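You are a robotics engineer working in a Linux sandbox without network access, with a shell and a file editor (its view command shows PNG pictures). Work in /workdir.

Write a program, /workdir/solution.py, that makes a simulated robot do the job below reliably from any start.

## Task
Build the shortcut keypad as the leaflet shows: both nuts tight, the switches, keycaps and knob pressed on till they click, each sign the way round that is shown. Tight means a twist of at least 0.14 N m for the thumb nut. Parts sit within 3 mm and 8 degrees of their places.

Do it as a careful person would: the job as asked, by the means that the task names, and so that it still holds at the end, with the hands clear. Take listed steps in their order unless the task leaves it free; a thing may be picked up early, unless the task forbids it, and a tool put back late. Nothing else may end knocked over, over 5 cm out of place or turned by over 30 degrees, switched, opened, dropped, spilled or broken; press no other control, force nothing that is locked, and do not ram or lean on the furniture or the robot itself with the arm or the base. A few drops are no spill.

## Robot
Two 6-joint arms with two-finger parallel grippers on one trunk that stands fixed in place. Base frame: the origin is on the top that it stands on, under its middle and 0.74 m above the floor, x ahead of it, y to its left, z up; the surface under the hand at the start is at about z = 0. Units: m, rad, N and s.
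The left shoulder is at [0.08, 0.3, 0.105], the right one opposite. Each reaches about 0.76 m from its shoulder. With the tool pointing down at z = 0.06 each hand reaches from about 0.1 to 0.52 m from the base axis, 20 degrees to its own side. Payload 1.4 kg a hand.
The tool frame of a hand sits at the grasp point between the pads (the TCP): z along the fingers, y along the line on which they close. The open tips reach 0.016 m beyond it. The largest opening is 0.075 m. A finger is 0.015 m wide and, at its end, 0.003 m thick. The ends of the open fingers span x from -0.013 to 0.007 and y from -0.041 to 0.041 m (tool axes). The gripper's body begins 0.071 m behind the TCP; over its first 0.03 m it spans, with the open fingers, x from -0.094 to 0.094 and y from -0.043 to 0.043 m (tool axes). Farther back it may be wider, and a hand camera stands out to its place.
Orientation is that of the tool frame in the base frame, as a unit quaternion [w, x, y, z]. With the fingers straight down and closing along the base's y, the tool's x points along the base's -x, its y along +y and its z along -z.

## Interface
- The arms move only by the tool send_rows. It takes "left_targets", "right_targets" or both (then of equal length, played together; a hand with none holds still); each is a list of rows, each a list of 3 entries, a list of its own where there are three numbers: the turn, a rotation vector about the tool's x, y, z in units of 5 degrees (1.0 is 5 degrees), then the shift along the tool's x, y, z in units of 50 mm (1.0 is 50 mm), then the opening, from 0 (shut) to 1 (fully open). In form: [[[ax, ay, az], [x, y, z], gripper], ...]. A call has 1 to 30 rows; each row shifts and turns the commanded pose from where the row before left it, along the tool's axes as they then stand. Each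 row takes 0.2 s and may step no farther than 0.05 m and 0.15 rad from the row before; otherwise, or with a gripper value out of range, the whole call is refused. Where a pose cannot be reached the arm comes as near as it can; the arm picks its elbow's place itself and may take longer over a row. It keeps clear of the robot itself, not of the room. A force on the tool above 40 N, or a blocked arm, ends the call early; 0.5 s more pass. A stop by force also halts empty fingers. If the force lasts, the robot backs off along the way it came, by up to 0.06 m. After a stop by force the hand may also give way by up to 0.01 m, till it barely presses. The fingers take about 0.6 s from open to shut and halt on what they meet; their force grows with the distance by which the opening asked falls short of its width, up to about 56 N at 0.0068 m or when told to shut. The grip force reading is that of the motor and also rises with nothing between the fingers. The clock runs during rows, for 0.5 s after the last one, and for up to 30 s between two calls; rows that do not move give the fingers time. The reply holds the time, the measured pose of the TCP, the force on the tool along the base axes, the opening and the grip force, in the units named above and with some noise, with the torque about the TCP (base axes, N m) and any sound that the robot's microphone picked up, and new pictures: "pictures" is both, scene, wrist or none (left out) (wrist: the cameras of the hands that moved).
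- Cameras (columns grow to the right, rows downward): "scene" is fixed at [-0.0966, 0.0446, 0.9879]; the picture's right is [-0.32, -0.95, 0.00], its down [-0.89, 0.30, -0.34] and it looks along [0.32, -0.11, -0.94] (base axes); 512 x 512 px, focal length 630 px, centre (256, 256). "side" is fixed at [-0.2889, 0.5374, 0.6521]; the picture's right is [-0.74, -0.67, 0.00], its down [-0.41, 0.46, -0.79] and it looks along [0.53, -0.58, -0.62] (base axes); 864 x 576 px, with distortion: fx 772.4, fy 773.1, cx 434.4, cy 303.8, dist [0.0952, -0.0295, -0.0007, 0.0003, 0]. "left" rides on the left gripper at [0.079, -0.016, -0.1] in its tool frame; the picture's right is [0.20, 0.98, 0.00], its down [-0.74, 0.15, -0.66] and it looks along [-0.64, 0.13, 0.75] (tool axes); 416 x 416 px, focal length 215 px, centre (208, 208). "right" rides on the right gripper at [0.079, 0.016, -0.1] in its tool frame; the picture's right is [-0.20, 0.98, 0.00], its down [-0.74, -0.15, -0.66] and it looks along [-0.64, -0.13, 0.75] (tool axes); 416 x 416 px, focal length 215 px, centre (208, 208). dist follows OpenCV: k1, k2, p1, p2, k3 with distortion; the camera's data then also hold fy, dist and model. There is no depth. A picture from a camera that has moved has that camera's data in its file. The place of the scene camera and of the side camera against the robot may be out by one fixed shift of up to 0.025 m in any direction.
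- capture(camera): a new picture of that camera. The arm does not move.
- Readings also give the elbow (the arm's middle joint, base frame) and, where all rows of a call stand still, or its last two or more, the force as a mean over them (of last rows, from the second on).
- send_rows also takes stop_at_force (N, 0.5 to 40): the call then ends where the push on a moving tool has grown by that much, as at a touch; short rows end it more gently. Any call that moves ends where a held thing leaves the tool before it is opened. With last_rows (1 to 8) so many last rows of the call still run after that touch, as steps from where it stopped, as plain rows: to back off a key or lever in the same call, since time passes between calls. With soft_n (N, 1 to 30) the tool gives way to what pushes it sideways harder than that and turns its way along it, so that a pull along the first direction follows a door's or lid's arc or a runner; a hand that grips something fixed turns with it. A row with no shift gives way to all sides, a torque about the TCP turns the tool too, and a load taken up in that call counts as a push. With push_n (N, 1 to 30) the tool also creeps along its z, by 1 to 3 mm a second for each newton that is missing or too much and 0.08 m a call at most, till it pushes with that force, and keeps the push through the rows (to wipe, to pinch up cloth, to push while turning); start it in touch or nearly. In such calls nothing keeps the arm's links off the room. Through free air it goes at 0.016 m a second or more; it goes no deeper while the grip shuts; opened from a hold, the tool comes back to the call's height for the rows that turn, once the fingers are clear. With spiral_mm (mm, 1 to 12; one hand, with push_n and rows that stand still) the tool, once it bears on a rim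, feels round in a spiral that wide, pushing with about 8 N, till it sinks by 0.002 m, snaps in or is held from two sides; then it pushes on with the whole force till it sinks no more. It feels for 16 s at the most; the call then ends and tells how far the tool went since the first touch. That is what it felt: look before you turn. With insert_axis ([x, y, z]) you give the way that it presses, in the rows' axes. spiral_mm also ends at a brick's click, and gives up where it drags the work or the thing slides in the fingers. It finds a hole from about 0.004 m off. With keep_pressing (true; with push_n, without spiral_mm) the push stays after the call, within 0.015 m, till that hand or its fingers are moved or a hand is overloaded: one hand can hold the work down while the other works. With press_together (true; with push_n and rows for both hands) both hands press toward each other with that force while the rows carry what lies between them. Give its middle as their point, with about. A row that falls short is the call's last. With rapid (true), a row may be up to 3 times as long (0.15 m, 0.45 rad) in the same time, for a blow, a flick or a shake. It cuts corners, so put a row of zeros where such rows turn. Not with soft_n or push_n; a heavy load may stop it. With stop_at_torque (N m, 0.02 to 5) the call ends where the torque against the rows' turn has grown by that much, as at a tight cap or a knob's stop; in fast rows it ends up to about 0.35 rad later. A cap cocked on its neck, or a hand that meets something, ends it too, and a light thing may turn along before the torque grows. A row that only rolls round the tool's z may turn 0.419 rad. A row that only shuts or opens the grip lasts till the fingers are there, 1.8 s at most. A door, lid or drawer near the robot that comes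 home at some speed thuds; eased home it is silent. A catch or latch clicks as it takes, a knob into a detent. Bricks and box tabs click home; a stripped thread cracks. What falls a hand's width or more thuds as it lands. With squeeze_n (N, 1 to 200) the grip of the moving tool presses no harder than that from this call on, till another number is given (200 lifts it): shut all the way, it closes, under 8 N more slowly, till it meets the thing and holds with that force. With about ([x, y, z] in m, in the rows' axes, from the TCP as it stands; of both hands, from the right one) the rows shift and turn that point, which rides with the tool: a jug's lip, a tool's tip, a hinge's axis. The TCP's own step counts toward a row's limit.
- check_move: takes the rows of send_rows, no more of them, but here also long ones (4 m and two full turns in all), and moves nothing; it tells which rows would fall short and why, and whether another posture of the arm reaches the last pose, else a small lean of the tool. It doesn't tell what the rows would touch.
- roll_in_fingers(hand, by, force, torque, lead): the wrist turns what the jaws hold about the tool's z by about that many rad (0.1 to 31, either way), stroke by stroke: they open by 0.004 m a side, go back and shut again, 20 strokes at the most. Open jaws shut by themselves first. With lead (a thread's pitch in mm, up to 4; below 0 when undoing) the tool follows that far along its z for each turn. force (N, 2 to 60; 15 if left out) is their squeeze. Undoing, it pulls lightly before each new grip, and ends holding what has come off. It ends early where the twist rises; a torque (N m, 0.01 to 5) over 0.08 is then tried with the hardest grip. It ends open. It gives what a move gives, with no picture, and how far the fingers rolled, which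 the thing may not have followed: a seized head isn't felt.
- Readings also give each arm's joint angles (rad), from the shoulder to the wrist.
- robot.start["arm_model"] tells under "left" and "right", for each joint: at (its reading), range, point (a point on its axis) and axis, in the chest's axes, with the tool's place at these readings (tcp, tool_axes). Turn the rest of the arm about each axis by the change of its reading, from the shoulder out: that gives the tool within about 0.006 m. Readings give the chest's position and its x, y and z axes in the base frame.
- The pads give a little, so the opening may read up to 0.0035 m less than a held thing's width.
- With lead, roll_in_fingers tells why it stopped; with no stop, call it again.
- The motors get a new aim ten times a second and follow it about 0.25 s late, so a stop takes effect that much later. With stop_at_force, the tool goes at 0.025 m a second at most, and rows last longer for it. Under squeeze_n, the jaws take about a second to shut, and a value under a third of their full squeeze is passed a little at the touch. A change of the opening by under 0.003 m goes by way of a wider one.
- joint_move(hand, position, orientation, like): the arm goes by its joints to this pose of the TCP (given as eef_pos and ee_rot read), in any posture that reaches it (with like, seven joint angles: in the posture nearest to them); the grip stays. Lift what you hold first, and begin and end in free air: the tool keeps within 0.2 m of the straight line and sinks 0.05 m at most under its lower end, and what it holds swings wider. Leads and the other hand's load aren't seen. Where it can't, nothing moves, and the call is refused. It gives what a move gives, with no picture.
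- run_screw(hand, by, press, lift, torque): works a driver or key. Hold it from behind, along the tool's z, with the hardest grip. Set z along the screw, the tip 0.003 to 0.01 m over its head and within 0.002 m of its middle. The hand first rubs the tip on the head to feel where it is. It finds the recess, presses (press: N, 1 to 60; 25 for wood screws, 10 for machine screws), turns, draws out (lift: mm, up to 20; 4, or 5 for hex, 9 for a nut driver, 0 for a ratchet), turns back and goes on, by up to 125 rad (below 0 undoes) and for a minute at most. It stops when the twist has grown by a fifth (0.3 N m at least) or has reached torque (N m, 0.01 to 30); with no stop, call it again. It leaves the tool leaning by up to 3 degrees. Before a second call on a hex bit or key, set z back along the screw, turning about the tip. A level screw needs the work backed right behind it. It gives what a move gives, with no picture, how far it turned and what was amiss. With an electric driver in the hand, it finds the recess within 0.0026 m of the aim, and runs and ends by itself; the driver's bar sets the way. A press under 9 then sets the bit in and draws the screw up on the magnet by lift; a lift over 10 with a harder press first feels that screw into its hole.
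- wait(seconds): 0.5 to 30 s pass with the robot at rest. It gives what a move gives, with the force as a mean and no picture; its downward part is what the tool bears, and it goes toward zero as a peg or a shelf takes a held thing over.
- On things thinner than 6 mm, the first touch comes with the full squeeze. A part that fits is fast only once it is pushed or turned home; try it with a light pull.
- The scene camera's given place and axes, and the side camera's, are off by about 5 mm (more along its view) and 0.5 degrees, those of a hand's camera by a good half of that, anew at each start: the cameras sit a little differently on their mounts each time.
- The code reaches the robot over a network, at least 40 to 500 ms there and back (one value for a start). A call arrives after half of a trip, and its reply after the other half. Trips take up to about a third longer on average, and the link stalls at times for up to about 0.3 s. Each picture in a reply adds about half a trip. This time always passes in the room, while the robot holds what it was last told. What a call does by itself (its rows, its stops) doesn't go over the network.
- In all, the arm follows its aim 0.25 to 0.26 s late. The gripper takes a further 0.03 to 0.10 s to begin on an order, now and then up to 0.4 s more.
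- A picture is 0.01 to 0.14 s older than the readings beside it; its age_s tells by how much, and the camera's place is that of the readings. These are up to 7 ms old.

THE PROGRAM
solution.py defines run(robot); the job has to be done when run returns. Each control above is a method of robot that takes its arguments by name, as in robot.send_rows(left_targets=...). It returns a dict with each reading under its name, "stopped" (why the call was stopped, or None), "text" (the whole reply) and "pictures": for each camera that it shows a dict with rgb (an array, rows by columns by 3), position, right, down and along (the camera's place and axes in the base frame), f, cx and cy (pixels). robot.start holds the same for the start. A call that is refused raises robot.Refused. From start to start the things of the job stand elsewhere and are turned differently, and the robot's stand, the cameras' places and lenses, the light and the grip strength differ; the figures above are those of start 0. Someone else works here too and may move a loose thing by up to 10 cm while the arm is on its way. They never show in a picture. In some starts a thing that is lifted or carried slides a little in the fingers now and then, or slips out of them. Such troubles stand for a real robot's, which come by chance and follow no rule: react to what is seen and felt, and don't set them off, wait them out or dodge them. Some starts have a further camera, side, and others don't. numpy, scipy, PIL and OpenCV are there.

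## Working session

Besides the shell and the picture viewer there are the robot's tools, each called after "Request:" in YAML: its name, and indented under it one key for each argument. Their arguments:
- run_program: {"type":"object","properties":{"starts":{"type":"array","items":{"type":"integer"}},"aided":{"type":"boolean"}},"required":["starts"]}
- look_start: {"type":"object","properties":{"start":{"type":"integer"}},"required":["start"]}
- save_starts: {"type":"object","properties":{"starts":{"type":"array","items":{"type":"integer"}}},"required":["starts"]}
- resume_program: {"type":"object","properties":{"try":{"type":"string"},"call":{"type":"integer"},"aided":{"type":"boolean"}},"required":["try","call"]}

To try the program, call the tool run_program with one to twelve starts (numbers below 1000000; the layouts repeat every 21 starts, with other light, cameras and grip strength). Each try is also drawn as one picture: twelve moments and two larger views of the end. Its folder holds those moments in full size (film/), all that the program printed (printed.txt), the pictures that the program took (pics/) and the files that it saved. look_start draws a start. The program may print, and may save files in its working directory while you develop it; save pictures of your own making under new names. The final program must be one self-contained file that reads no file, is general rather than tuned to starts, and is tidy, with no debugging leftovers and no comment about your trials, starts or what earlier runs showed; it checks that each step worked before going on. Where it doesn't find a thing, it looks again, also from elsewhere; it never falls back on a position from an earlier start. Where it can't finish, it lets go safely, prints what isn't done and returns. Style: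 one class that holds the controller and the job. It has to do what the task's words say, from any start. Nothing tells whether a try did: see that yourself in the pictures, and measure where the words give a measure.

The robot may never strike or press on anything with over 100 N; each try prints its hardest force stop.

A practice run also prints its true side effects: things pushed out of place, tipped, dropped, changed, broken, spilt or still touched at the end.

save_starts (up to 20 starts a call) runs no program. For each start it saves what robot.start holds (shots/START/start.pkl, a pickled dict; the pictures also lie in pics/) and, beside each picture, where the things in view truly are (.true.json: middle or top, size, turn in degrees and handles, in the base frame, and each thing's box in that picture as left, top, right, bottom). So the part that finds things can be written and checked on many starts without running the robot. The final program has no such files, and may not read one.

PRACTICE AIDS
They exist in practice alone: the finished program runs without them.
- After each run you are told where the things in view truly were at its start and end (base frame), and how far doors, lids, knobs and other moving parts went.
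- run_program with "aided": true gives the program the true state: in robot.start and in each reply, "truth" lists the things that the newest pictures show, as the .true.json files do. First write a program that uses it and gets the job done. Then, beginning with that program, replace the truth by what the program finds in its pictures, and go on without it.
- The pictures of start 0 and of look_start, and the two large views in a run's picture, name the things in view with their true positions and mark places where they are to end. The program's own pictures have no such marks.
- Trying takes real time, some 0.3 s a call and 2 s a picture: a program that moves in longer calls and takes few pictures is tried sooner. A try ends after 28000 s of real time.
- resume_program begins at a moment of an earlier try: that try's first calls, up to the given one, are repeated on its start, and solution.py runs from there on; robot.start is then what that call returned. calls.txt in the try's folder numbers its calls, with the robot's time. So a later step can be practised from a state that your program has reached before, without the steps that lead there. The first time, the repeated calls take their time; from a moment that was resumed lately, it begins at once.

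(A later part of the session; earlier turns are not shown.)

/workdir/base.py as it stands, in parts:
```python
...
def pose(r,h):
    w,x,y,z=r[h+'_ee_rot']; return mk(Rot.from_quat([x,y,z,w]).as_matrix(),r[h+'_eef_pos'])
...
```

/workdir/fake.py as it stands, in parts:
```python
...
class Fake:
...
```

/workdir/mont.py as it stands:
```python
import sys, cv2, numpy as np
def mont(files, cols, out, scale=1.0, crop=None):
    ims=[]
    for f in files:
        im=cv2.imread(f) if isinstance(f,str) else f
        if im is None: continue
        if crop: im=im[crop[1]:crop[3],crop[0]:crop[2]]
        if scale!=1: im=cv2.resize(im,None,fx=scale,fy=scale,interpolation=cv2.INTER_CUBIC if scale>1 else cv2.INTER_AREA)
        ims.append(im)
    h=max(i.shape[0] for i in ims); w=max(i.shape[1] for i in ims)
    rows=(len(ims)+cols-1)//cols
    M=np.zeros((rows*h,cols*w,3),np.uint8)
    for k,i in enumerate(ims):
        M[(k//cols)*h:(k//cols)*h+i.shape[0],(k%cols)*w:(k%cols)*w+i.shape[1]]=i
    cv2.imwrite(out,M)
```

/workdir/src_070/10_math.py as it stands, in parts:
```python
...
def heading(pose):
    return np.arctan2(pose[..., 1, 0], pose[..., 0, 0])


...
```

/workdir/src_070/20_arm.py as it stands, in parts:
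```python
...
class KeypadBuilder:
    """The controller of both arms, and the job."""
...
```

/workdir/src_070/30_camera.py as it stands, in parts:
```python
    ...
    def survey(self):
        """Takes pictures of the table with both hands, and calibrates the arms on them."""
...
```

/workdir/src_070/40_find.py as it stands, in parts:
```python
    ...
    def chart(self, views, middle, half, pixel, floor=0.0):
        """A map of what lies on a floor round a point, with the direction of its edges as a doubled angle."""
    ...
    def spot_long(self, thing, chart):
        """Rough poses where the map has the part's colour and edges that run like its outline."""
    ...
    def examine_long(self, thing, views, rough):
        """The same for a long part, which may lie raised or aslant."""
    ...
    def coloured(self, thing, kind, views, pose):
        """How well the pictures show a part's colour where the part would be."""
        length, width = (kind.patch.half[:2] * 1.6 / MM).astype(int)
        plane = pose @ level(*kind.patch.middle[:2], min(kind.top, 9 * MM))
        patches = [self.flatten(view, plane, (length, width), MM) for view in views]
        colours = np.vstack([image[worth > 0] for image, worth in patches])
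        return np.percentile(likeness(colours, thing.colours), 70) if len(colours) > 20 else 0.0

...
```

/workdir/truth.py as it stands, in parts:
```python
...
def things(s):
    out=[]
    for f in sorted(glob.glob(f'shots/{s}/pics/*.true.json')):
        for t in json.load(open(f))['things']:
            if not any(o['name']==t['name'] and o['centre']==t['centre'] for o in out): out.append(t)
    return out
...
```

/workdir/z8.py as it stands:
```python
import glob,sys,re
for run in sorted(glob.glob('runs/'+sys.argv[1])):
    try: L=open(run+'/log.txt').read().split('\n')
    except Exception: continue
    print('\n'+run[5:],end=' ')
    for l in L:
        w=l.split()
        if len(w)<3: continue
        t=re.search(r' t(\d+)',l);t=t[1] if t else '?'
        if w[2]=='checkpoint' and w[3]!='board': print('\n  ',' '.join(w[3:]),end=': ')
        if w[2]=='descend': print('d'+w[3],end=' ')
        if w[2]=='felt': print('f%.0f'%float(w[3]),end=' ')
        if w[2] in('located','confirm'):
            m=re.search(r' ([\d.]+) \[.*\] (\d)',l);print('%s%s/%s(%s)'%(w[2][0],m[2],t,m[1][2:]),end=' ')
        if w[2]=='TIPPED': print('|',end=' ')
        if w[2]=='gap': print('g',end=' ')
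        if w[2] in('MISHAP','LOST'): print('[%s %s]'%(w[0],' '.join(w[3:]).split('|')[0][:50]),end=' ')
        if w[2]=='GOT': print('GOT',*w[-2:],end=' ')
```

Request:
run_program:
  starts: [211,223,301,302,303,304,305,306,220,224,226,227]
  aided: true

```text
start 211: the program ran to its end; ended at 1748 s after 1251 calls; force stops 0; side effects: none; picture: runs/070_start211/film.png
truly, at the start (base frame, m): keypad base middle [0.118, -0.071, 0.019], turned 93.0 degrees; circuit board middle [0.346, -0.059, 0.019], turned -87.0 degrees; switch plate middle [0.435, -0.059, 0.012], turned -91.0 degrees; thumb nut middle [0.439, 0.083, 0.007], turned -23.0 degrees; thumb nut middle [0.153, 0.262, 0.007], turned 134.0 degrees; red key switch middle [0.228, 0.185, 0.008], turned -138.0 degrees; blue key switch middle [0.187, -0.191, 0.008], turned -149.0 degrees; yellow key switch middle [0.242, -0.004, 0.008], turned 76.0 degrees; green key switch middle [0.333, 0.195, 0.008], turned -159.0 degrees; brown key switch middle [0.384, 0.224, 0.008], turned 126.0 degrees; teal keycap middle [0.031, -0.102, 0.006], turned 130.0 degrees; orange keycap middle [0.441, -0.281, 0.006], turned 76.0 degrees; purple keycap middle [0.195, -0.046, 0.006], turned 128.0 degrees; pink keycap middle [0.242, -0.353, 0.006], turned 48.0 degrees; cream keycap middle [0.286, -0.296, 0.006], turned -52.0 degrees; knurled knob middle [0.227, -0.131, 0.009], turned 48.0 degrees
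truly, at the end (base frame, m): keypad base middle [0.118, -0.07, 0.019], turned 93.0 degrees; circuit board middle [0.111, -0.071, 0.027], turned 93.0 degrees; switch plate middle [0.111, -0.07, 0.023], turned -87.0 degrees; thumb nut middle [0.116, -0.165, 0.032], turned -90.0 degrees; thumb nut middle [0.106, 0.025, 0.032], turned 44.0 degrees; red key switch middle [0.114, -0.13, 0.028], turned -177.0 degrees; blue key switch middle [0.113, -0.106, 0.028], turned -177.0 degrees; yellow key switch middle [0.112, -0.083, 0.028], turned 93.0 degrees; green key switch middle [0.11, -0.059, 0.028], turned -177.0 degrees; brown key switch middle [0.109, -0.035, 0.028], turned 93.0 degrees; teal keycap middle [0.114, -0.13, 0.037], turned 94.0 degrees; orange keycap middle [0.113, -0.106, 0.037], turned 94.0 degrees; purple keycap middle [0.112, -0.083, 0.037], turned 94.0 degrees; pink keycap middle [0.11, -0.059, 0.037], turned 93.0 degrees; cream keycap middle [0.109, -0.035, 0.037], turned 93.0 degrees; knurled knob middle [0.108, -0.011, 0.034], turned 49.0 degrees
Trying again: the pink keycap slipped out of the fingers
The keypad is built.
cpu 82

start 223: the program ran to its end; ended at 2733 s after 1656 calls; force stops 0; side effects: none; picture: runs/070_start223/film.png
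truly, at the start (base frame, m): keypad base middle [0.157, 0.022, 0.019], turned 89.0 degrees; circuit board middle [0.302, -0.014, 0.019], turned -103.0 degrees; switch plate middle [0.377, -0.05, 0.012], turned -90.0 degrees; thumb nut middle [0.387, 0.142, 0.007], turned 11.0 degrees; thumb nut middle [0.055, 0.135, 0.007], turned 169.0 degrees; red key switch middle [0.165, 0.179, 0.008], turned -162.0 degrees; blue key switch middle [0.098, 0.167, 0.008], turned 20.0 degrees; yellow key switch middle [0.281, 0.263, 0.008], turned -150.0 degrees; green key switch middle [0.302, 0.153, 0.008], turned -16.0 degrees; brown key switch middle [0.12, 0.203, 0.008], turned 39.0 degrees; teal keycap middle [0.32, -0.369, 0.006], turned 68.0 degrees; orange keycap middle [0.151, -0.141, 0.006], turned 44.0 degrees; purple keycap middle [0.302, -0.328, 0.006], turned -105.0 degrees; pink keycap middle [0.051, -0.143, 0.006], turned -61.0 degrees; cream keycap middle [0.112, -0.215, 0.006], turned -58.0 degrees; knurled knob middle [0.388, -0.194, 0.009], turned -119.0 degrees
truly, at the end (base frame, m): keypad base middle [0.157, 0.022, 0.019], turned 89.0 degrees; circuit board middle [0.15, 0.021, 0.027], turned 89.0 degrees; switch plate middle [0.15, 0.021, 0.023], turned -91.0 degrees; thumb nut middle [0.148, -0.073, 0.032], turned -49.0 degrees; thumb nut middle [0.151, 0.117, 0.032], turned 130.0 degrees; red key switch middle [0.148, -0.039, 0.028], turned -2.0 degrees; blue key switch middle [0.149, -0.015, 0.028], turned -1.0 degrees; yellow key switch middle [0.149, 0.009, 0.028], turned 179.0 degrees; green key switch middle [0.15, 0.033, 0.028], turned -1.0 degrees; brown key switch middle [0.15, 0.057, 0.028], turned 89.0 degrees; teal keycap middle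 [0.148, -0.039, 0.037], turned 88.0 degrees; orange keycap middle [0.149, -0.015, 0.037], turned 89.0 degrees; purple keycap middle [0.149, 0.009, 0.037], turned 89.0 degrees; pink keycap middle [0.15, 0.033, 0.037], turned 89.0 degrees; cream keycap middle [0.15, 0.057, 0.037], turned 89.0 degrees; knurled knob middle [0.151, 0.081, 0.034], turned -131.0 degrees
Trying again: the second nut slipped out of the fingers
Trying again: the red switch does not sit in its place
Trying again: the fingers do not come down beside the red switch
Trying again: the fingers do not come down beside the red switch
Trying again: the fingers do not come down beside the red switch
Trying again: the fingers do not come down beside the red switch
Trying again: the red switch does not go in
The keypad is built.
cpu 129

start 301: the program ran to its end; ended at 1233 s after 1166 calls; force stops 0; side effects: none; picture: runs/070_start301/film.png
truly, at the start (base frame, m): keypad base middle [0.248, 0.164, 0.019], turned -88.0 degrees; circuit board middle [0.362, 0.27, 0.018], turned 74.0 degrees; switch plate middle [0.424, 0.194, 0.012], turned -97.0 degrees; thumb nut middle [0.11, 0.218, 0.007], turned -30.0 degrees; thumb nut middle [0.165, 0.267, 0.007], turned -56.0 degrees; red key switch middle [0.158, 0.127, 0.008], turned 171.0 degrees; blue key switch middle [0.222, 0.328, 0.008], turned -24.0 degrees; yellow key switch middle [0.398, 0.485, 0.008], turned 75.0 degrees; green key switch middle [0.451, 0.34, 0.008], turned -58.0 degrees; brown key switch middle [0.183, 0.445, 0.008], turned -142.0 degrees; teal keycap middle [0.317, 0.036, 0.006], turned 131.0 degrees; orange keycap middle [0.249, 0.0, 0.006], turned 75.0 degrees; purple keycap middle [0.401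, -0.021, 0.006], turned -180.0 degrees; pink keycap middle [0.221, -0.098, 0.006], turned 108.0 degrees; cream keycap middle [0.046, 0.159, 0.006], turned -148.0 degrees; knurled knob middle [0.119, -0.013, 0.009], turned 148.0 degrees
truly, at the end (base frame, m): keypad base middle [0.247, 0.164, 0.019], turned -88.0 degrees; circuit board middle [0.254, 0.164, 0.027], turned -89.0 degrees; switch plate middle [0.254, 0.164, 0.023], turned -89.0 degrees; thumb nut middle [0.251, 0.259, 0.032], turned 11.0 degrees; thumb nut middle [0.257, 0.069, 0.032], turned -86.0 degrees; red key switch middle [0.253, 0.224, 0.028], turned -88.0 degrees; yellow key switch middle [0.254, 0.176, 0.028], turned 2.0 degrees; brown key switch middle [0.255, 0.128, 0.028], turned -179.0 degrees; teal keycap middle [0.253, 0.224, 0.037], turned -89.0 degrees; orange keycap middle [0.253, 0.2, 0.037], turned -88.0 degrees; purple keycap middle [0.254, 0.176, 0.037], turned -89.0 degrees; pink keycap middle [0.254, 0.152, 0.037], turned -89.0 degrees; cream keycap middle [0.255, 0.128, 0.037], turned -89.0 degrees; knurled knob middle [0.256, 0.104, 0.034], turned 148.0 degrees; amplifier chassis middle [0.31, -0.52, 0.054], turned -90.0 degrees; brass nut middle [0.225, -0.305, 0.007], turned -90.0 degrees
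The keypad is built.
cpu 80

start 302: the program ran to its end; ended at 1371 s after 994 calls; force stops 0; side effects: none; picture: runs/070_start302/film.png
truly, at the start (base frame, m): keypad base middle [0.245, -0.097, 0.019], turned -88.0 degrees; circuit board middle [0.347, -0.05, 0.019], turned -90.0 degrees; switch plate middle [0.444, -0.081, 0.012], turned -91.0 degrees; thumb nut middle [0.156, -0.057, 0.007], turned -140.0 degrees; thumb nut middle [0.171, 0.258, 0.007], turned -149.0 degrees; red key switch middle [0.336, 0.105, 0.008], turned 78.0 degrees; blue key switch middle [0.416, 0.086, 0.008], turned 12.0 degrees; yellow key switch middle [0.044, 0.104, 0.008], turned 140.0 degrees; green key switch middle [0.457, 0.051, 0.008], turned 83.0 degrees; brown key switch middle [0.306, 0.195, 0.008], turned 145.0 degrees; teal keycap middle [0.415, -0.248, 0.006], turned -149.0 degrees; orange keycap middle [0.226, -0.363, 0.006], turned 136.0 degrees; purple keycap middle [0.317, -0.233, 0.006], turned 66.0 degrees; pink keycap middle [0.149, -0.106, 0.006], turned -177.0 degrees; cream keycap middle [0.37, -0.318, 0.006], turned 175.0 degrees; knurled knob middle [0.249, -0.278, 0.009], turned 130.0 degrees
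truly, at the end (base frame, m): keypad base middle [0.244, -0.097, 0.019], turned -88.0 degrees; circuit board middle [0.251, -0.097, 0.027], turned -88.0 degrees; switch plate middle [0.251, -0.097, 0.023], turned -88.0 degrees; thumb nut middle [0.249, -0.002, 0.032], turned -164.0 degrees; thumb nut middle [0.254, -0.192, 0.032], turned -178.0 degrees; red key switch middle [0.249, -0.037, 0.028], turned 92.0 degrees; blue key switch middle [0.25, -0.061, 0.028], turned -88.0 degrees; yellow key switch middle [0.251, -0.085, 0.028], turned 92.0 degrees; green key switch middle [0.251, -0.109, 0.028], turned 92.0 degrees; brown key switch middle [0.252, -0.133, 0.028], turned -178.0 degrees; teal keycap middle [0.249, -0.037, 0.037], turned -88.0 degrees; orange keycap middle [0.25, -0.061, 0.037], turned -88.0 degrees; purple keycap middle [0.251, -0.085, 0.037], turned -88.0 degrees; pink keycap middle [0.251, -0.109, 0.037], turned -88.0 degrees; cream keycap middle [0.252, -0.133, 0.037], turned -88.0 degrees; knurled knob middle [0.253, -0.157, 0.034], turned 133.0 degrees
The keypad is built.
cpu 82

start 303: the program ran to its end; ended at 1938 s after 1409 calls; force stops 0; side effects: none; picture: runs/070_start303/film.png
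truly, at the start (base frame, m): keypad base middle [0.239, -0.114, 0.019], turned -91.0 degrees; circuit board middle [0.366, 0.194, 0.009], turned 88.0 degrees; switch plate middle [0.436, -0.097, 0.012], turned -99.0 degrees; thumb nut middle [0.271, 0.144, 0.007], turned 61.0 degrees; thumb nut middle [0.21, 0.037, 0.007], turned 147.0 degrees; red key switch middle [0.13, 0.013, 0.008], turned -80.0 degrees; blue key switch middle [0.282, 0.034, 0.008], turned 146.0 degrees; yellow key switch middle [0.132, -0.058, 0.008], turned -81.0 degrees; green key switch middle [0.196, 0.185, 0.008], turned 50.0 degrees; brown key switch middle [0.152, 0.129, 0.008], turned 8.0 degrees; teal keycap middle [0.388, -0.314, 0.006], turned -107.0 degrees; orange keycap middle [0.15, -0.184, 0.006], turned -102.0 degrees; purple keycap middle [0.172, -0.233, 0.006], turned -76.0 degrees; pink keycap middle [0.166, -0.32, 0.006], turned 54.0 degrees; cream keycap middle [0.295, -0.338, 0.006], turned 145.0 degrees; knurled knob middle [0.338, -0.175, 0.009], turned -53.0 degrees
truly, at the end (base frame, m): keypad base middle [0.239, -0.114, 0.019], turned -91.0 degrees; circuit board middle [0.246, -0.114, 0.027], turned -91.0 degrees; switch plate middle [0.246, -0.114, 0.023], turned -91.0 degrees; thumb nut middle [0.248, -0.019, 0.032], turned 29.0 degrees; thumb nut middle [0.244, -0.209, 0.032], turned 123.0 degrees; red key switch middle [0.247, -0.054, 0.028], turned -91.0 degrees; blue key switch middle [0.247, -0.078, 0.028], turned 179.0 degrees; yellow key switch middle [0.246, -0.102, 0.028], turned -91.0 degrees; green key switch middle [0.246, -0.126, 0.028], turned 179.0 degrees; brown key switch middle [0.245, -0.15, 0.028], turned -91.0 degrees; teal keycap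 middle [0.247, -0.054, 0.037], turned -91.0 degrees; orange keycap middle [0.247, -0.078, 0.037], turned -91.0 degrees; purple keycap middle [0.246, -0.102, 0.037], turned -91.0 degrees; pink keycap middle [0.246, -0.126, 0.037], turned -91.0 degrees; cream keycap middle [0.245, -0.15, 0.037], turned -91.0 degrees; knurled knob middle [0.245, -0.174, 0.034], turned -56.0 degrees
Trying again: the green switch does not sit in its place
Trying again: the fingers do not come down beside the green switch
Trying again: the fingers missed the green switch
Trying again: the fingers do not come down beside the green switch
Trying again: the fingers missed the green switch
Trying again: the fingers do not come down beside the green switch
The keypad is built.
cpu 126

start 304: the program ran to its end; ended at 1445 s after 1087 calls; force stops 0; side effects: none; picture: runs/070_start304/film.png
truly, at the start (base frame, m): keypad base middle [0.246, 0.096, 0.019], turned -91.0 degrees; circuit board middle [0.38, 0.178, 0.017], turned 73.0 degrees; switch plate middle [0.429, 0.093, 0.012], turned -93.0 degrees; thumb nut middle [0.239, 0.367, 0.007], turned -111.0 degrees; thumb nut middle [0.116, 0.243, 0.007], turned 99.0 degrees; red key switch middle [0.231, 0.43, 0.008], turned -119.0 degrees; blue key switch middle [0.3, 0.349, 0.008], turned 20.0 degrees; yellow key switch middle [0.219, 0.242, 0.008], turned 117.0 degrees; green key switch middle [0.151, 0.341, 0.008], turned 16.0 degrees; brown key switch middle [0.27, 0.307, 0.008], turned -2.0 degrees; teal keycap middle [0.195, -0.076, 0.006], turned 63.0 degrees; orange keycap middle [0.23, -0.237, 0.006], turned -108.0 degrees; purple keycap middle [0.078, -0.132, 0.006], turned -36.0 degrees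; pink keycap middle [0.321, -0.15, 0.006], turned 155.0 degrees; cream keycap middle [0.277, -0.095, 0.006], turned 152.0 degrees; knurled knob middle [0.351, -0.073, 0.009], turned 125.0 degrees
truly, at the end (base frame, m): keypad base middle [0.245, 0.096, 0.019], turned -91.0 degrees; circuit board middle [0.252, 0.095, 0.027], turned -90.0 degrees; switch plate middle [0.252, 0.095, 0.023], turned -90.0 degrees; thumb nut middle [0.251, 0.001, 0.032], turned -133.0 degrees; thumb nut middle [0.253, 0.191, 0.032], turned 42.0 degrees; red key switch middle [0.253, 0.155, 0.028], turned 179.0 degrees; blue key switch middle [0.252, 0.131, 0.028], turned 0.0 degrees; yellow key switch middle [0.252, 0.107, 0.028], turned 90.0 degrees; green key switch middle [0.252, 0.083, 0.028], turned 179.0 degrees; brown key switch middle [0.252, 0.059, 0.028], turned 0.0 degrees; teal keycap middle [0.253, 0.155, 0.037], turned -90.0 degrees; orange keycap middle [0.252, 0.131, 0.037], turned -90.0 degrees; purple keycap middle [0.252, 0.107, 0.037], turned -91.0 degrees; pink keycap middle [0.252, 0.083, 0.037], turned -91.0 degrees; cream keycap middle [0.252, 0.059, 0.037], turned -91.0 degrees; knurled knob middle [0.252, 0.035, 0.034], turned 125.0 degrees
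Trying again: the red switch slipped out of the fingers
Trying again: the orange keycap slipped out of the fingers
The keypad is built.
cpu 91

start 305: the program ran to its end; ended at 1649 s after 1168 calls; force stops 0; side effects: none; picture: runs/070_start305/film.png
truly, at the start (base frame, m): keypad base middle [0.232, -0.081, 0.019], turned -77.0 degrees; circuit board middle [0.352, -0.102, 0.019], turned -95.0 degrees; switch plate middle [0.455, -0.108, 0.01], turned -85.0 degrees; thumb nut middle [0.045, 0.073, 0.007], turned 32.0 degrees; thumb nut middle [0.341, 0.089, 0.007], turned -116.0 degrees; red key switch middle [0.234, -0.259, 0.008], turned -53.0 degrees; blue key switch middle [0.417, 0.141, 0.008], turned -136.0 degrees; yellow key switch middle [0.312, 0.141, 0.008], turned -30.0 degrees; green key switch middle [0.104, 0.176, 0.008], turned -142.0 degrees; brown key switch middle [0.16, 0.108, 0.008], turned 77.0 degrees; teal keycap middle [0.137, -0.035, 0.006], turned 95.0 degrees; orange keycap middle [0.26, -0.38, 0.006], turned 161.0 degrees; purple keycap middle [0.139, -0.246, 0.006], turned -72.0 degrees; pink keycap middle [0.289, -0.229, 0.006], turned 1.0 degrees; cream keycap middle [0.397, -0.317, 0.006], turned -53.0 degrees; knurled knob middle [0.116, -0.15, 0.009], turned -84.0 degrees
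truly, at the end (base frame, m): keypad base middle [0.232, -0.082, 0.019], turned -77.0 degrees; circuit board middle [0.239, -0.08, 0.027], turned -77.0 degrees; switch plate middle [0.239, -0.08, 0.023], turned 103.0 degrees; thumb nut middle [0.217, 0.013, 0.032], turned -51.0 degrees; thumb nut middle [0.26, -0.172, 0.032], turned -160.0 degrees; red key switch middle [0.225, -0.021, 0.028], turned -77.0 degrees; blue key switch middle [0.231, -0.045, 0.028], turned -167.0 degrees; yellow key switch middle [0.236, -0.068, 0.028], turned -77.0 degrees; green key switch middle [0.242, -0.091, 0.028], turned -77.0 degrees; brown key switch middle [0.247, -0.115, 0.028], turned 13.0 degrees; teal keycap middle [0.225, -0.021, 0.037], turned -77.0 degrees; orange keycap middle [0.231, -0.045, 0.037], turned -78.0 degrees; purple keycap middle [0.236, -0.068, 0.037], turned -77.0 degrees; pink keycap middle [0.242, -0.091, 0.037], turned -76.0 degrees; cream keycap middle [0.247, -0.115, 0.037], turned -77.0 degrees; knurled knob middle [0.252, -0.138, 0.034], turned -130.0 degrees
Trying again: the right arm was stopped: stopped in row 1 (right hand): the held thing left the tool; the commanded pose is now the measured one
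Trying again: the green switch is not between the fingers
The keypad is built.
cpu 88

start 306: the program ran to its end; ended at 239 s after 150 calls; force stops 0; side effects: none; picture: runs/070_start306/film.png
truly, at the start (base frame, m): keypad base middle [0.266, 0.108, 0.019], turned -88.0 degrees; circuit board middle [0.35, 0.091, 0.019], turned -93.0 degrees; switch plate middle [0.427, 0.1, 0.012], turned -90.0 degrees; thumb nut middle [0.27, 0.317, 0.007], turned 86.0 degrees; thumb nut middle [0.172, 0.367, 0.007], turned -2.0 degrees; red key switch middle [0.192, 0.245, 0.008], turned 68.0 degrees; blue key switch middle [0.414, 0.313, 0.008], turned -66.0 degrees; yellow key switch middle [0.274, 0.262, 0.008], turned 55.0 degrees; green key switch middle [0.325, 0.375, 0.008], turned -124.0 degrees; brown key switch middle [0.368, 0.376, 0.008], turned 18.0 degrees; teal keycap middle [0.161, 0.078, 0.006], turned -172.0 degrees; orange keycap middle [0.143, 0.145, 0.006], turned 105.0 degrees; purple keycap middle [0.332, -0.051, 0.006], turned 90.0 degrees; pink keycap middle [0.104, 0.096, 0.006], turned -47.0 degrees; cream keycap middle [0.068, -0.136, 0.006], turned 161.0 degrees; knurled knob middle [0.149, -0.084, 0.009], turned 171.0 degrees
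truly, at the end (base frame, m): keypad base middle [0.266, 0.108, 0.019], turned -88.0 degrees; circuit board middle [0.35, 0.091, 0.019], turned -93.0 degrees; switch plate middle [0.427, 0.1, 0.012], turned -90.0 degrees; thumb nut middle [0.27, 0.317, 0.007], turned 86.0 degrees; thumb nut middle [0.172, 0.367, 0.007], turned -2.0 degrees; red key switch middle [0.192, 0.245, 0.008], turned 68.0 degrees; blue key switch middle [0.414, 0.313, 0.008], turned -66.0 degrees; yellow key switch middle [0.274, 0.262, 0.008], turned 55.0 degrees; green key switch middle [0.325, 0.375, 0.008], turned -124.0 degrees; brown key switch middle [0.368, 0.376, 0.008], turned 18.0 degrees; teal keycap middle [0.161, 0.078, 0.006], turned -172.0 degrees; orange keycap middle [0.143, 0.145, 0.006], turned 105.0 degrees; purple keycap middle [0.332, -0.051, 0.006], turned 90.0 degrees; pink keycap middle [0.104, 0.096, 0.006], turned -47.0 degrees; cream keycap middle [0.068, -0.136, 0.006], turned 161.0 degrees; knurled knob middle [0.149, -0.084, 0.009], turned 171.0 degrees
Stopped: the plate is nowhere to be seen
Not done: board, plate, first nut, second nut, yellow switch, blue switch, red switch, green switch, brown switch, teal keycap, orange keycap, purple keycap, pink keycap, cream keycap, knob
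cpu 17

start 220: the program ran to its end; ended at 1082 s after 812 calls; force stops 0; side effects: none; picture: runs/070_start220/film.png
truly, at the start (base frame, m): keypad base middle [0.246, 0.096, 0.019], turned -91.0 degrees; circuit board middle [0.38, 0.178, 0.017], turned 73.0 degrees; switch plate middle [0.429, 0.093, 0.012], turned -93.0 degrees; thumb nut middle [0.239, 0.367, 0.007], turned -111.0 degrees; thumb nut middle [0.116, 0.243, 0.007], turned 99.0 degrees; red key switch middle [0.231, 0.43, 0.008], turned -119.0 degrees; blue key switch middle [0.3, 0.349, 0.008], turned 20.0 degrees; yellow key switch middle [0.219, 0.242, 0.008], turned 117.0 degrees; green key switch middle [0.151, 0.341, 0.008], turned 16.0 degrees; brown key switch middle [0.27, 0.307, 0.008], turned -2.0 degrees; teal keycap middle [0.195, -0.076, 0.006], turned 63.0 degrees; purple keycap middle [0.078, -0.132, 0.006], turned -36.0 degrees; pink keycap middle [0.321, -0.15, 0.006], turned 155.0 degrees; cream keycap middle [0.277, -0.095, 0.006], turned 152.0 degrees; knurled knob middle [0.351, -0.073, 0.009], turned 125.0 degrees; output transformer middle [0.39, -0.3, 0.022], turned -90.0 degrees
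truly, at the end (base frame, m): keypad base middle [0.246, 0.096, 0.019], turned -91.0 degrees; circuit board middle [0.38, 0.178, 0.017], turned 73.0 degrees; switch plate middle [0.429, 0.093, 0.012], turned -93.0 degrees; thumb nut middle [0.139, 0.087, 0.007], turned -120.0 degrees; thumb nut middle [0.38, -0.105, 0.007], turned 39.0 degrees; red key switch middle [0.067, -0.166, 0.008], turned -80.0 degrees; blue key switch middle [0.301, 0.357, 0.008], turned 20.0 degrees; yellow key switch middle [0.339, 0.002, 0.008], turned 44.0 degrees; green key switch middle [0.151, 0.341, 0.008], turned 16.0 degrees; brown key switch middle [0.269, 0.307, 0.008], turned -1.0 degrees; teal keycap middle [0.337, -0.057, 0.006], turned 44.0 degrees; purple keycap middle [0.078, -0.131, 0.006], turned -36.0 degrees; pink keycap middle [0.321, -0.15, 0.006], turned 155.0 degrees; cream keycap middle [0.273, -0.091, 0.006], turned 151.0 degrees; knurled knob middle [0.239, -0.146, 0.009], turned -110.0 degrees; brass nut middle [0.225, -0.405, 0.007], turned -90.0 degrees
Not done: board, plate, first nut, second nut, yellow switch, blue switch, red switch, green switch, brown switch, teal keycap, orange keycap, purple keycap, pink keycap, cream keycap, knob
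cpu 91

start 224: the program ran to its end; ended at 1153 s after 722 calls; force stops 0; side effects: none; picture: runs/070_start224/film.png
truly, at the start (base frame, m): keypad base middle [0.248, 0.005, 0.019], turned -102.0 degrees; circuit board middle [0.347, 0.0, 0.019], turned -90.0 degrees; switch plate middle [0.423, 0.007, 0.012], turned -96.0 degrees; thumb nut middle [0.156, 0.202, 0.007], turned -36.0 degrees; thumb nut middle [0.437, 0.218, 0.007], turned -100.0 degrees; red key switch middle [0.256, 0.208, 0.008], turned -170.0 degrees; blue key switch middle [0.294, 0.177, 0.008], turned 166.0 degrees; yellow key switch middle [0.202, 0.208, 0.008], turned -72.0 degrees; green key switch middle [0.189, 0.278, 0.008], turned 45.0 degrees; brown key switch middle [0.335, 0.205, 0.008], turned -56.0 degrees; teal keycap middle [0.212, -0.237, 0.006], turned -129.0 degrees; orange keycap middle [0.093, -0.115, 0.006], turned -116.0 degrees; purple keycap middle [0.066, -0.023, 0.006], turned -87.0 degrees; pink keycap middle [0.415, -0.181, 0.006], turned 168.0 degrees; cream keycap middle [0.165, -0.146, 0.006], turned 130.0 degrees; knurled knob middle [0.282, -0.205, 0.009], turned 82.0 degrees
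truly, at the end (base frame, m): keypad base middle [0.248, 0.005, 0.019], turned -102.0 degrees; circuit board middle [0.347, 0.0, 0.019], turned -90.0 degrees; switch plate middle [0.423, 0.007, 0.012], turned -96.0 degrees; thumb nut middle [0.149, -0.024, 0.007], turned -53.0 degrees; thumb nut middle [0.366, 0.166, 0.007], turned -16.0 degrees; red key switch middle [0.256, 0.208, 0.008], turned -170.0 degrees; blue key switch middle [0.307, 0.163, 0.008], turned 90.0 degrees; yellow key switch middle [0.202, 0.208, 0.008], turned -72.0 degrees; green key switch middle [0.189, 0.278, 0.008], turned 45.0 degrees; brown key switch middle [0.327, -0.159, 0.008], turned 136.0 degrees; teal keycap middle [0.218, -0.232, 0.006], turned -134.0 degrees; orange keycap middle [0.093, -0.115, 0.006], turned -116.0 degrees; purple keycap middle [0.066, -0.023, 0.006], turned -87.0 degrees; pink keycap middle [0.415, -0.181, 0.006], turned 168.0 degrees; cream keycap middle [0.193, 0.139, 0.006], turned 49.0 degrees; knurled knob middle [0.249, -0.18, 0.009], turned -15.0 degrees
Not done: board, plate, first nut, second nut, yellow switch, blue switch, red switch, green switch, brown switch, teal keycap, orange keycap, purple keycap, pink keycap, cream keycap, knob
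cpu 98

start 226: the program ran to its end; ended at 1369 s after 861 calls; force stops 0; side effects: none; picture: runs/070_start226/film.png
truly, at the start (base frame, m): keypad base middle [0.248, 0.0, 0.019], turned -90.0 degrees; circuit board middle [0.152, -0.173, 0.009], turned -178.0 degrees; switch plate middle [0.419, -0.008, 0.012], turned -88.0 degrees; thumb nut middle [0.288, 0.272, 0.007], turned -7.0 degrees; thumb nut middle [0.23, 0.274, 0.007], turned -111.0 degrees; red key switch middle [0.285, 0.186, 0.008], turned -85.0 degrees; blue key switch middle [0.141, -0.005, 0.008], turned -91.0 degrees; yellow key switch middle [0.325, 0.207, 0.008], turned 6.0 degrees; green key switch middle [0.355, 0.263, 0.008], turned -74.0 degrees; brown key switch middle [0.159, 0.217, 0.008], turned 4.0 degrees; teal keycap middle [0.401, -0.308, 0.006], turned 33.0 degrees; orange keycap middle [0.236, -0.313, 0.006], turned 41.0 degrees; purple keycap middle [0.136, 0.05, 0.006], turned 138.0 degrees; pink keycap middle [0.419, -0.166, 0.006], turned -167.0 degrees; cream keycap middle [0.44, -0.247, 0.006], turned 32.0 degrees; knurled knob middle [0.34, 0.116, 0.009], turned 25.0 degrees
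truly, at the end (base frame, m): keypad base middle [0.248, 0.0, 0.019], turned -90.0 degrees; circuit board middle [0.152, -0.173, 0.009], turned -178.0 degrees; switch plate middle [0.419, -0.008, 0.012], turned -88.0 degrees; thumb nut middle [0.38, 0.189, 0.007], turned -89.0 degrees; thumb nut middle [0.222, 0.168, 0.007], turned 174.0 degrees; red key switch middle [0.285, 0.186, 0.008], turned -85.0 degrees; blue key switch middle [0.324, -0.138, 0.008], turned 136.0 degrees; yellow key switch middle [0.325, 0.207, 0.008], turned 6.0 degrees; green key switch middle [0.37, 0.14, 0.007], turned 11.0 degrees; brown key switch middle [0.159, 0.217, 0.008], turned 4.0 degrees; teal keycap middle [0.401, -0.308, 0.006], turned 33.0 degrees; orange keycap middle [0.164, 0.125, 0.006], turned 1.0 degrees; purple keycap middle [0.136, 0.05, 0.006], turned 138.0 degrees; pink keycap middle [0.419, -0.166, 0.006], turned -167.0 degrees; cream keycap middle [0.44, -0.247, 0.006], turned 32.0 degrees; knurled knob middle [0.34, 0.129, 0.009], turned -110.0 degrees
Not done: board, plate, first nut, second nut, yellow switch, blue switch, red switch, green switch, brown switch, teal keycap, orange keycap, purple keycap, pink keycap, cream keycap, knob
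cpu 110

start 227: the program ran to its end; ended at 1905 s after 1108 calls; force stops 0; side effects: none; picture: runs/070_start227/film.png
truly, at the start (base frame, m): keypad base middle [0.261, -0.001, 0.019], turned -93.0 degrees; circuit board middle [0.347, 0.0, 0.019], turned -90.0 degrees; switch plate middle [0.422, -0.001, 0.012], turned -83.0 degrees; thumb nut middle [0.35, 0.212, 0.007], turned -135.0 degrees; thumb nut middle [0.373, 0.283, 0.007], turned -48.0 degrees; red key switch middle [0.19, 0.282, 0.008], turned 40.0 degrees; blue key switch middle [0.073, 0.081, 0.008], turned -24.0 degrees; yellow key switch middle [0.15, 0.03, 0.008], turned -171.0 degrees; green key switch middle [0.26, 0.384, 0.008], turned 23.0 degrees; brown key switch middle [0.247, 0.265, 0.008], turned 176.0 degrees; teal keycap middle [0.174, -0.057, 0.006], turned 61.0 degrees; orange keycap middle [0.338, -0.24, 0.006], turned 173.0 degrees; purple keycap middle [0.334, -0.292, 0.006], turned -82.0 degrees; pink keycap middle [0.317, -0.145, 0.006], turned -145.0 degrees; cream keycap middle [0.239, -0.287, 0.006], turned 121.0 degrees; knurled knob middle [0.146, -0.172, 0.009], turned -9.0 degrees
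truly, at the end (base frame, m): keypad base middle [0.261, -0.001, 0.019], turned -93.0 degrees; circuit board middle [0.347, 0.0, 0.019], turned -90.0 degrees; switch plate middle [0.422, -0.001, 0.012], turned -83.0 degrees; thumb nut middle [0.345, 0.16, 0.007], turned -46.0 degrees; thumb nut middle [0.373, 0.283, 0.007], turned -48.0 degrees; red key switch middle [0.285, 0.179, 0.008], turned -136.0 degrees; blue key switch middle [0.073, 0.081, 0.008], turned -24.0 degrees; yellow key switch middle [0.15, 0.03, 0.008], turned -171.0 degrees; green key switch middle [0.262, 0.371, 0.008], turned 22.0 degrees; brown key switch middle [0.084, 0.179, 0.007], turned -90.0 degrees; teal keycap middle [0.174, -0.057, 0.006], turned 61.0 degrees; orange keycap middle [0.338, -0.24, 0.006], turned 173.0 degrees; purple keycap middle [0.378, -0.165, 0.006], turned 90.0 degrees; pink keycap middle [0.317, -0.145, 0.006], turned -145.0 degrees; cream keycap middle [0.239, -0.287, 0.006], turned 121.0 degrees; knurled knob middle [0.241, -0.166, 0.009], turned -172.0 degrees
cpu 173
```

```bash
cd /workdir; python z8.py '070_start22[0467]'; cat runs/070_start306/log.txt; ls runs/070_start306 runs/070_start306/pics | head -20; cat lv.sh
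```

```text
070_start220 d-1.5 d-0.84 d-1.2 d-3.3 d-2.6 d-2.4 
   yellow switch: c0/0(53) f0 g | l0/90(30) c2/90(44) c2/90(42) f-0 g c0/0(44) f1 g GOT 0 90 
   first nut: c0/0(51) f1 g | l0/0(45) c0/0(36) f1 g GOT 0 120 
   knob: c0/0(43) f0 g | l0/0(40) c0/0(42) f-0 g GOT 0 -21 
   teal keycap: c0/0(48) f-0 g | l0/0(44) c0/0(49) f2 g c0/0(51) f2 g GOT 0 -1 
   red switch: c0/0(42) f-1 g | l0/78(32) c1/78(44) [640 red switch no hand can reach the red switch] 
   second nut: c0/0(40) f0 g | l0/180(42) c2/180(37) c2/180(30) f-3 g c1/90(30) c1/90(38) f-0 g c1/90(32) f-1 g c0/0(30) f-0 g GOT 0 -84 
070_start224 d-1.4 d-2.5 d-0.71 d-1.7 d-1.2 d-0.80 
   brown switch: c0/0(41) f-0 g | l0/90(32) c2/90(44) c2/90(45) f-0 g c0/0(41) f-0 g GOT 0 -90 
   first nut: c0/0(43) f1 g | l0/0(47) c0/0(42) f1 g GOT 0 -26 
   knob: c0/0(49) f0 g | l0/0(50) c0/0(48) f1 g GOT 0 -75 
   cream keycap: c0/0(59) f-0 g | l0/180(62) c2/180(52) c2/180(52) f1 g c2/180(51) f0 g c1/101(62) c1/101(61) f1 g c0/0(56) c0/0(57) f-0 g c0/0(56) f-0 g GOT 0 -1 
   blue switch: c0/0(46) f-0 g | l0/78(40) c1/78(38) c1/78(47) f-1 g c0/0(46) f0 g GOT 0 -90 
   second nut: c0/0(35) f0 g | l0/0(43) c2/180(38) c2/180(33) f-0 g c2/180(42) f-0 g c1/90(33) c1/90(34) f-1 g c1/90(28) f1 g c0/0(38) f0 g GOT 0 143 
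070_start226 d-1.9 d-0.80 d-0.24 d-0.86 d-0.04 d-0.99 
   blue switch: c0/0(49) f-1 g [79 the blue switch slipped out of the fingers ] l0/0(44) c0/0(46) c0/0(46) f-1 g | l0/0(43) c0/0(45) f-0 g GOT 0 -2 [164 the blue switch slipped out of the fingers ] l0/0(42) c0/0(45) f-0 g GOT 0 89 
   first nut: c0/0(54) f0 g | l0/0(48) c0/0(45) f-0 g GOT 0 -174 
   knob: c0/0(46) f1 g | l0/0(36) c0/0(48) f1 g GOT 0 -114 
   orange keycap: c0/0(52) f1 g | l0/101(48) c1/101(47) c1/101(52) f-0 g c0/0(49) c0/0(50) f-0 g GOT 0 -2 
   green switch: c0/0(43) f-0 g | [699 green switch the green switch is nowhere to be see] 
   second nut: c0/0(41) f-0 g | l0/0(53) c2/180(37) c2/180(40) f0 g c2/180(42) f2 g c1/90(35) c1/90(39) f-1 g c1/90(33) f1 g c0/0(39) f0 g GOT 0 90 
070_start227 d-1.2 d-0.99 d0.39 d-1.7 d-1.4 d-0.93 
   red switch: c0/0(49) f-6 g | l0/78(39) c1/78(40) c1/78(51) f-0 g c0/0(49) f0 g GOT 0 -178 [153 the red switch slipped out of the fingers ] l0/0(44) c0/0(49) f-1 g GOT 0 -180 [191 the red switch slipped out of the fingers ] l0/0(49) c0/0(50) f-0 g GOT 0 -180 [227 the red switch slipped out of the fingers ] l0/90(39) c2/90(43) c2/90(45) f-1 g c0/0(49) f0 g GOT 0 -178 [296 the red switch slipped out of the fingers ] l0/0(41) c0/0(49) f-1 g GOT 0 -91 
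   second nut: c0/0(42) f1 g | l0/0(45) c0/0(44) f0 g GOT 0 45 
   knob: c0/0(48) f1 g | l0/90(30) c1/90(42) c1/90(42) f-0 g c0/0(49) f0 g GOT 0 172 
   purple keycap: c0/0(48) f0 g | l0/0(43) c0/0(41) f1 g GOT 0 2 
   brown switch: c0/0(46) f0 g | l0/143(21) c2/143(18) l0/143(21) 30 70s agreeing 0.47
30 70s agreeing 0.43
148 234s STUCK the plate is nowhere to be seen
150 239s FAILED
runs/070_start306:
calls.txt
film
film.png
fits.pkl
log.pkl
log.txt
pics
printed.txt
solution.py

runs/070_start306/pics:
000_left.json
000_left.png
000_right.json
000_right.png
000_scene.json
000_scene.png
000_side.json
000_side.png
#!/bin/sh
# lv.sh run [grep -v pattern]
for r in runs/$1; do echo "== $r"; grep -v -E "trim|^ |${2:-xxx}" $r/log.txt | sed 's/-0\.0/0/g; s/ 0\.0\b/ 0/g' | cut -c1-130; done
```

```bash
cd /workdir; cat fake.py | head -30; cat rp.py | head -30; ls runs/070_start306/pics | wc -l
```

```text
# replay a run's survey offline:  b=replay(run)
from dv import *
import json
from PIL import Image
class Fake:
    Refused=RuntimeError
    def __init__(s,run):
        s.d=glob.glob('/workdir/runs/'+run)[0];s.L=pickle.load(open(s.d+'/log.pkl','rb'));s.i=0;s.P=sorted(glob.glob(s.d+'/pics/*.png'));s.log=[0]
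        s.start=dict(s.L[0][2],pictures={n:s.pic(s.d+'/pics/000_%s.png'%n) for n in('left','right')});s.P=[p for p in s.P if '/000_' not in p]
    def pic(s,p): return dict(json.load(open(p[:-3]+'json')),rgb=np.array(Image.open(p).convert('RGB')))
    def send_rows(s,**k):
        s.i+=1;n,k0,r=s.L[s.i];r=dict(r)
        if k0.get('pictures')=='wrist': p=s.P.pop(0);r['pictures']={p.split('_')[-1][:-4]:s.pic(p)}
        return r
def replay(run):
    b=KeypadBuilder(Fake(run));b.survey();print(b.calibrate());return b
# replay the arm bookkeeping of a run: rp.py run cp lo hi
from dv import *
def load(run,cp):
    b=object.__new__(KeypadBuilder);vars(b).update(pickle.load(open(glob.glob('runs/'+run)[0]+'/cp_%s.pkl'%cp,'rb')));return rekind(b)
if __name__=='__main__':
  b=load(sys.argv[1],sys.argv[2]);L=pickle.load(open(glob.glob('runs/'+sys.argv[1])[0]+'/log.pkl','rb'));prev=None
  for i in range(int(sys.argv[3]),int(sys.argv[4])):
    n,k,r=L[i]
    if n!='send_rows': continue
    a=b.arms['right_targets' in k];b.reply=r;q=b.read_joints(a);rows=k[a.name+'_targets']
    if prev is not None:
        P=b.chain(a,prev)[0];Q=P
        for w,t,g in rows: Q=Q@twist(np.r_[np.array(t)*.05,np.array(w)*5*DEG])
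        d=untwist(inv(P)@Q);d=np.r_[P[:3,:3]@d[:3],P[:3,:3]@d[3:]]
        print(i,len(rows),'daim',fmt(np.linalg.solve(b.jacobian(a,prev),d)*1e3),'dq',fmt((q-prev)*1e3),'F',r[a.name+'_wrist_force'])
    prev=q
164
```

```bash
cd /workdir; cat > z17.py <<'E'
from fake import *
from mont import mont
b=KeypadBuilder(Fake(sys.argv[1]));b.survey()
pickle.dump({k:v for k,v in vars(b).items() if k not in('robot','reply')},open('/tmp/b.pkl','wb'))
wide=b.chart(b.views,*b.table,3*MM)
for a in b.arms: print(a.errors*1e3)
for t in b.things[:3]:
  for r in b.spot_long(t,wide):
    f=b.examine_long(t,b.views,r);print(t.name,r[:3,3]*1e3,heading(r)/DEG,'%.2f'%f.sure,f.pose[:3,3]*1e3 if f.sure else '', b.coloured(t,t.kind,b.views,f.pose) if f.sure else '')
near=b.chart(b.views,*b.table,1.5*MM);cv2.imwrite('view/a.png',near.image.transpose(1,0,2)[::-1,::-1,::-1])
E
python z17.py 070_start306
```

```text
[[ 26.3 -18.1   9.1  47.6  41.9   8.5]
 [  0.    0.3  -0.5  21.4  33.1   0. ]
 [ -4.3 -20.6  16.5   2.2 -19.7   0. ]
 [ -0.2   0.1  -0.   -2.   -0.2  -0.4]]
[[  3.7  12.7  22.1 -39.2 -54.5 -49.1]
 [  0.    0.7  -0.6  10.6  35.    0. ]
 [  4.3  20.6   4.3  -5.9  15.7   0. ]
 [ -0.1  -0.2   0.4   3.5  -1.9   0. ]]
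base [ 308.  -475.5    0. ] 180.0 0.24 [ 318.6 -476.2    2.7] 0.9453180181489634
base [ 305.  -148.5    0. ] 0.0 0.14 [ 303.5 -155.8   -2.8] 0.9557542044683512
base [  47.  -490.5    0. ] 87.0 0.17 [  55.2 -490.7    0.7] 0.9023534055779413
board [ 296.  -148.5    5. ] 3.0 0.06 [ 293.4 -150.3    1.7] 0.4935277354943228
board [ 251.  -550.5    5. ] 93.0 0.08 [ 248.9 -549.     6.3] 0.34757250923906596
board [ 398.  -547.5    5. ] 90.0 0.10 [ 399.8 -547.6    5.7] 0.43946799332127506
plate [ 254.  -550.5    5. ] 93.0 0.21 [ 251.1 -543.1    8.9] 0.9503552503915749
plate [ 314.  -463.5    5. ] 177.0 0.19 [ 315.9 -461.8   10.8] 0.9479727895564132
plate [ 332.  -466.5    5. ] 3.0 0.21 [ 331.6 -468.4   -0. ] 0.9462314120806665
```

View /workdir/view/a.png

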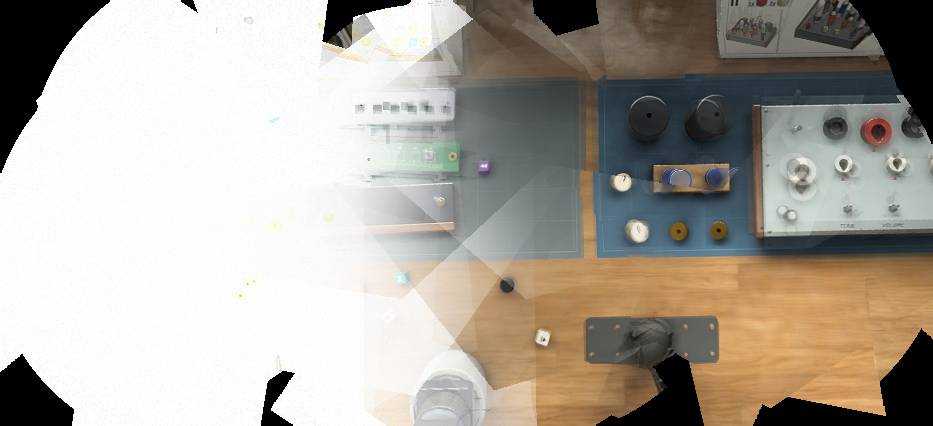

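```bash
cd /workdir; python - <<'E'
import glob,cv2,numpy as np,json
from mont import mont
P=sorted(glob.glob('runs/070_start306/pics/*_left.png'));print(len(P),[int(cv2.imread(p).mean()) for p in P])
print(open('runs/070_start306/pics/000_left.json').read())
mont([cv2.resize(cv2.imread(p),(312,312)) for p in P[:9]+['runs/070_start306/pics/000_%s.png'%n for n in('right','scene','side')]],4,'view/a.png')
R={}
for p in glob.glob('runs/*/pics/000_[lr]*.png')+glob.glob('shots/*/pics/000_[lr]*.png'):
    im=cv2.imread(p);R[p.split('/')[1].split('start')[-1],p[-9:-4]]=(round((im.min(2)>245).mean(),2),int(np.median(im)))
print(len(R),sorted(R.items(),key=lambda x:-x[1][1])[:14],sorted(R.items(),key=lambda x:x[1][1])[:5])
E
```

```text
40 [248, 249, 250, 251, 251, 250, 247, 249, 251, 250, 252, 252, 252, 252, 249, 251, 251, 252, 251, 247, 249, 251, 250, 252, 252, 252, 252, 247, 251, 251, 251, 251, 246, 249, 251, 250, 251, 252, 252, 252]
{"position": [0.3204, 0.2796, 0.2146], "right": [-0.2088, 0.978, -0.0027], "down": [0.7487, 0.1616, 0.6429], "along": [0.6292, 0.1322, -0.766], "f": 215.2, "cx": 208.0, "cy": 208.0, "age_s": 0.097}
140 [(('306', '_left'), (np.float64(0.9), 255)), (('227', '_left'), (np.float64(0.04), 132)), (('35', '_left'), (np.float64(0.02), 126)), (('16', '_left'), (np.float64(0.04), 125)), (('305', 'right'), (np.float64(0.06), 124)), (('15', 'right'), (np.float64(0.06), 124)), (('154', '_left'), (np.float64(0.06), 120)), (('302', '_left'), (np.float64(0.0), 120)), (('130', '_left'), (np.float64(0.01), 119)), (('150', '_left'), (np.float64(0.01), 119)), (('26', '_left'), (np.float64(0.01), 119)), (('225', 'right'), (np.float64(0.07), 118)), (('15', '_left'), (np.float64(0.0), 116)), (('224', '_left'), (np.float64(0.0), 115))] [(('304', 'right'), (np.float64(0.0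), 62)), (('301', '_left'), (np.float64(0.0), 63)), (('149', '_left'), (np.float64(0.0), 65)), (('301', 'right'), (np.float64(0.03), 65)), (('211', 'right'), (np.float64(0.0), 70))]
```

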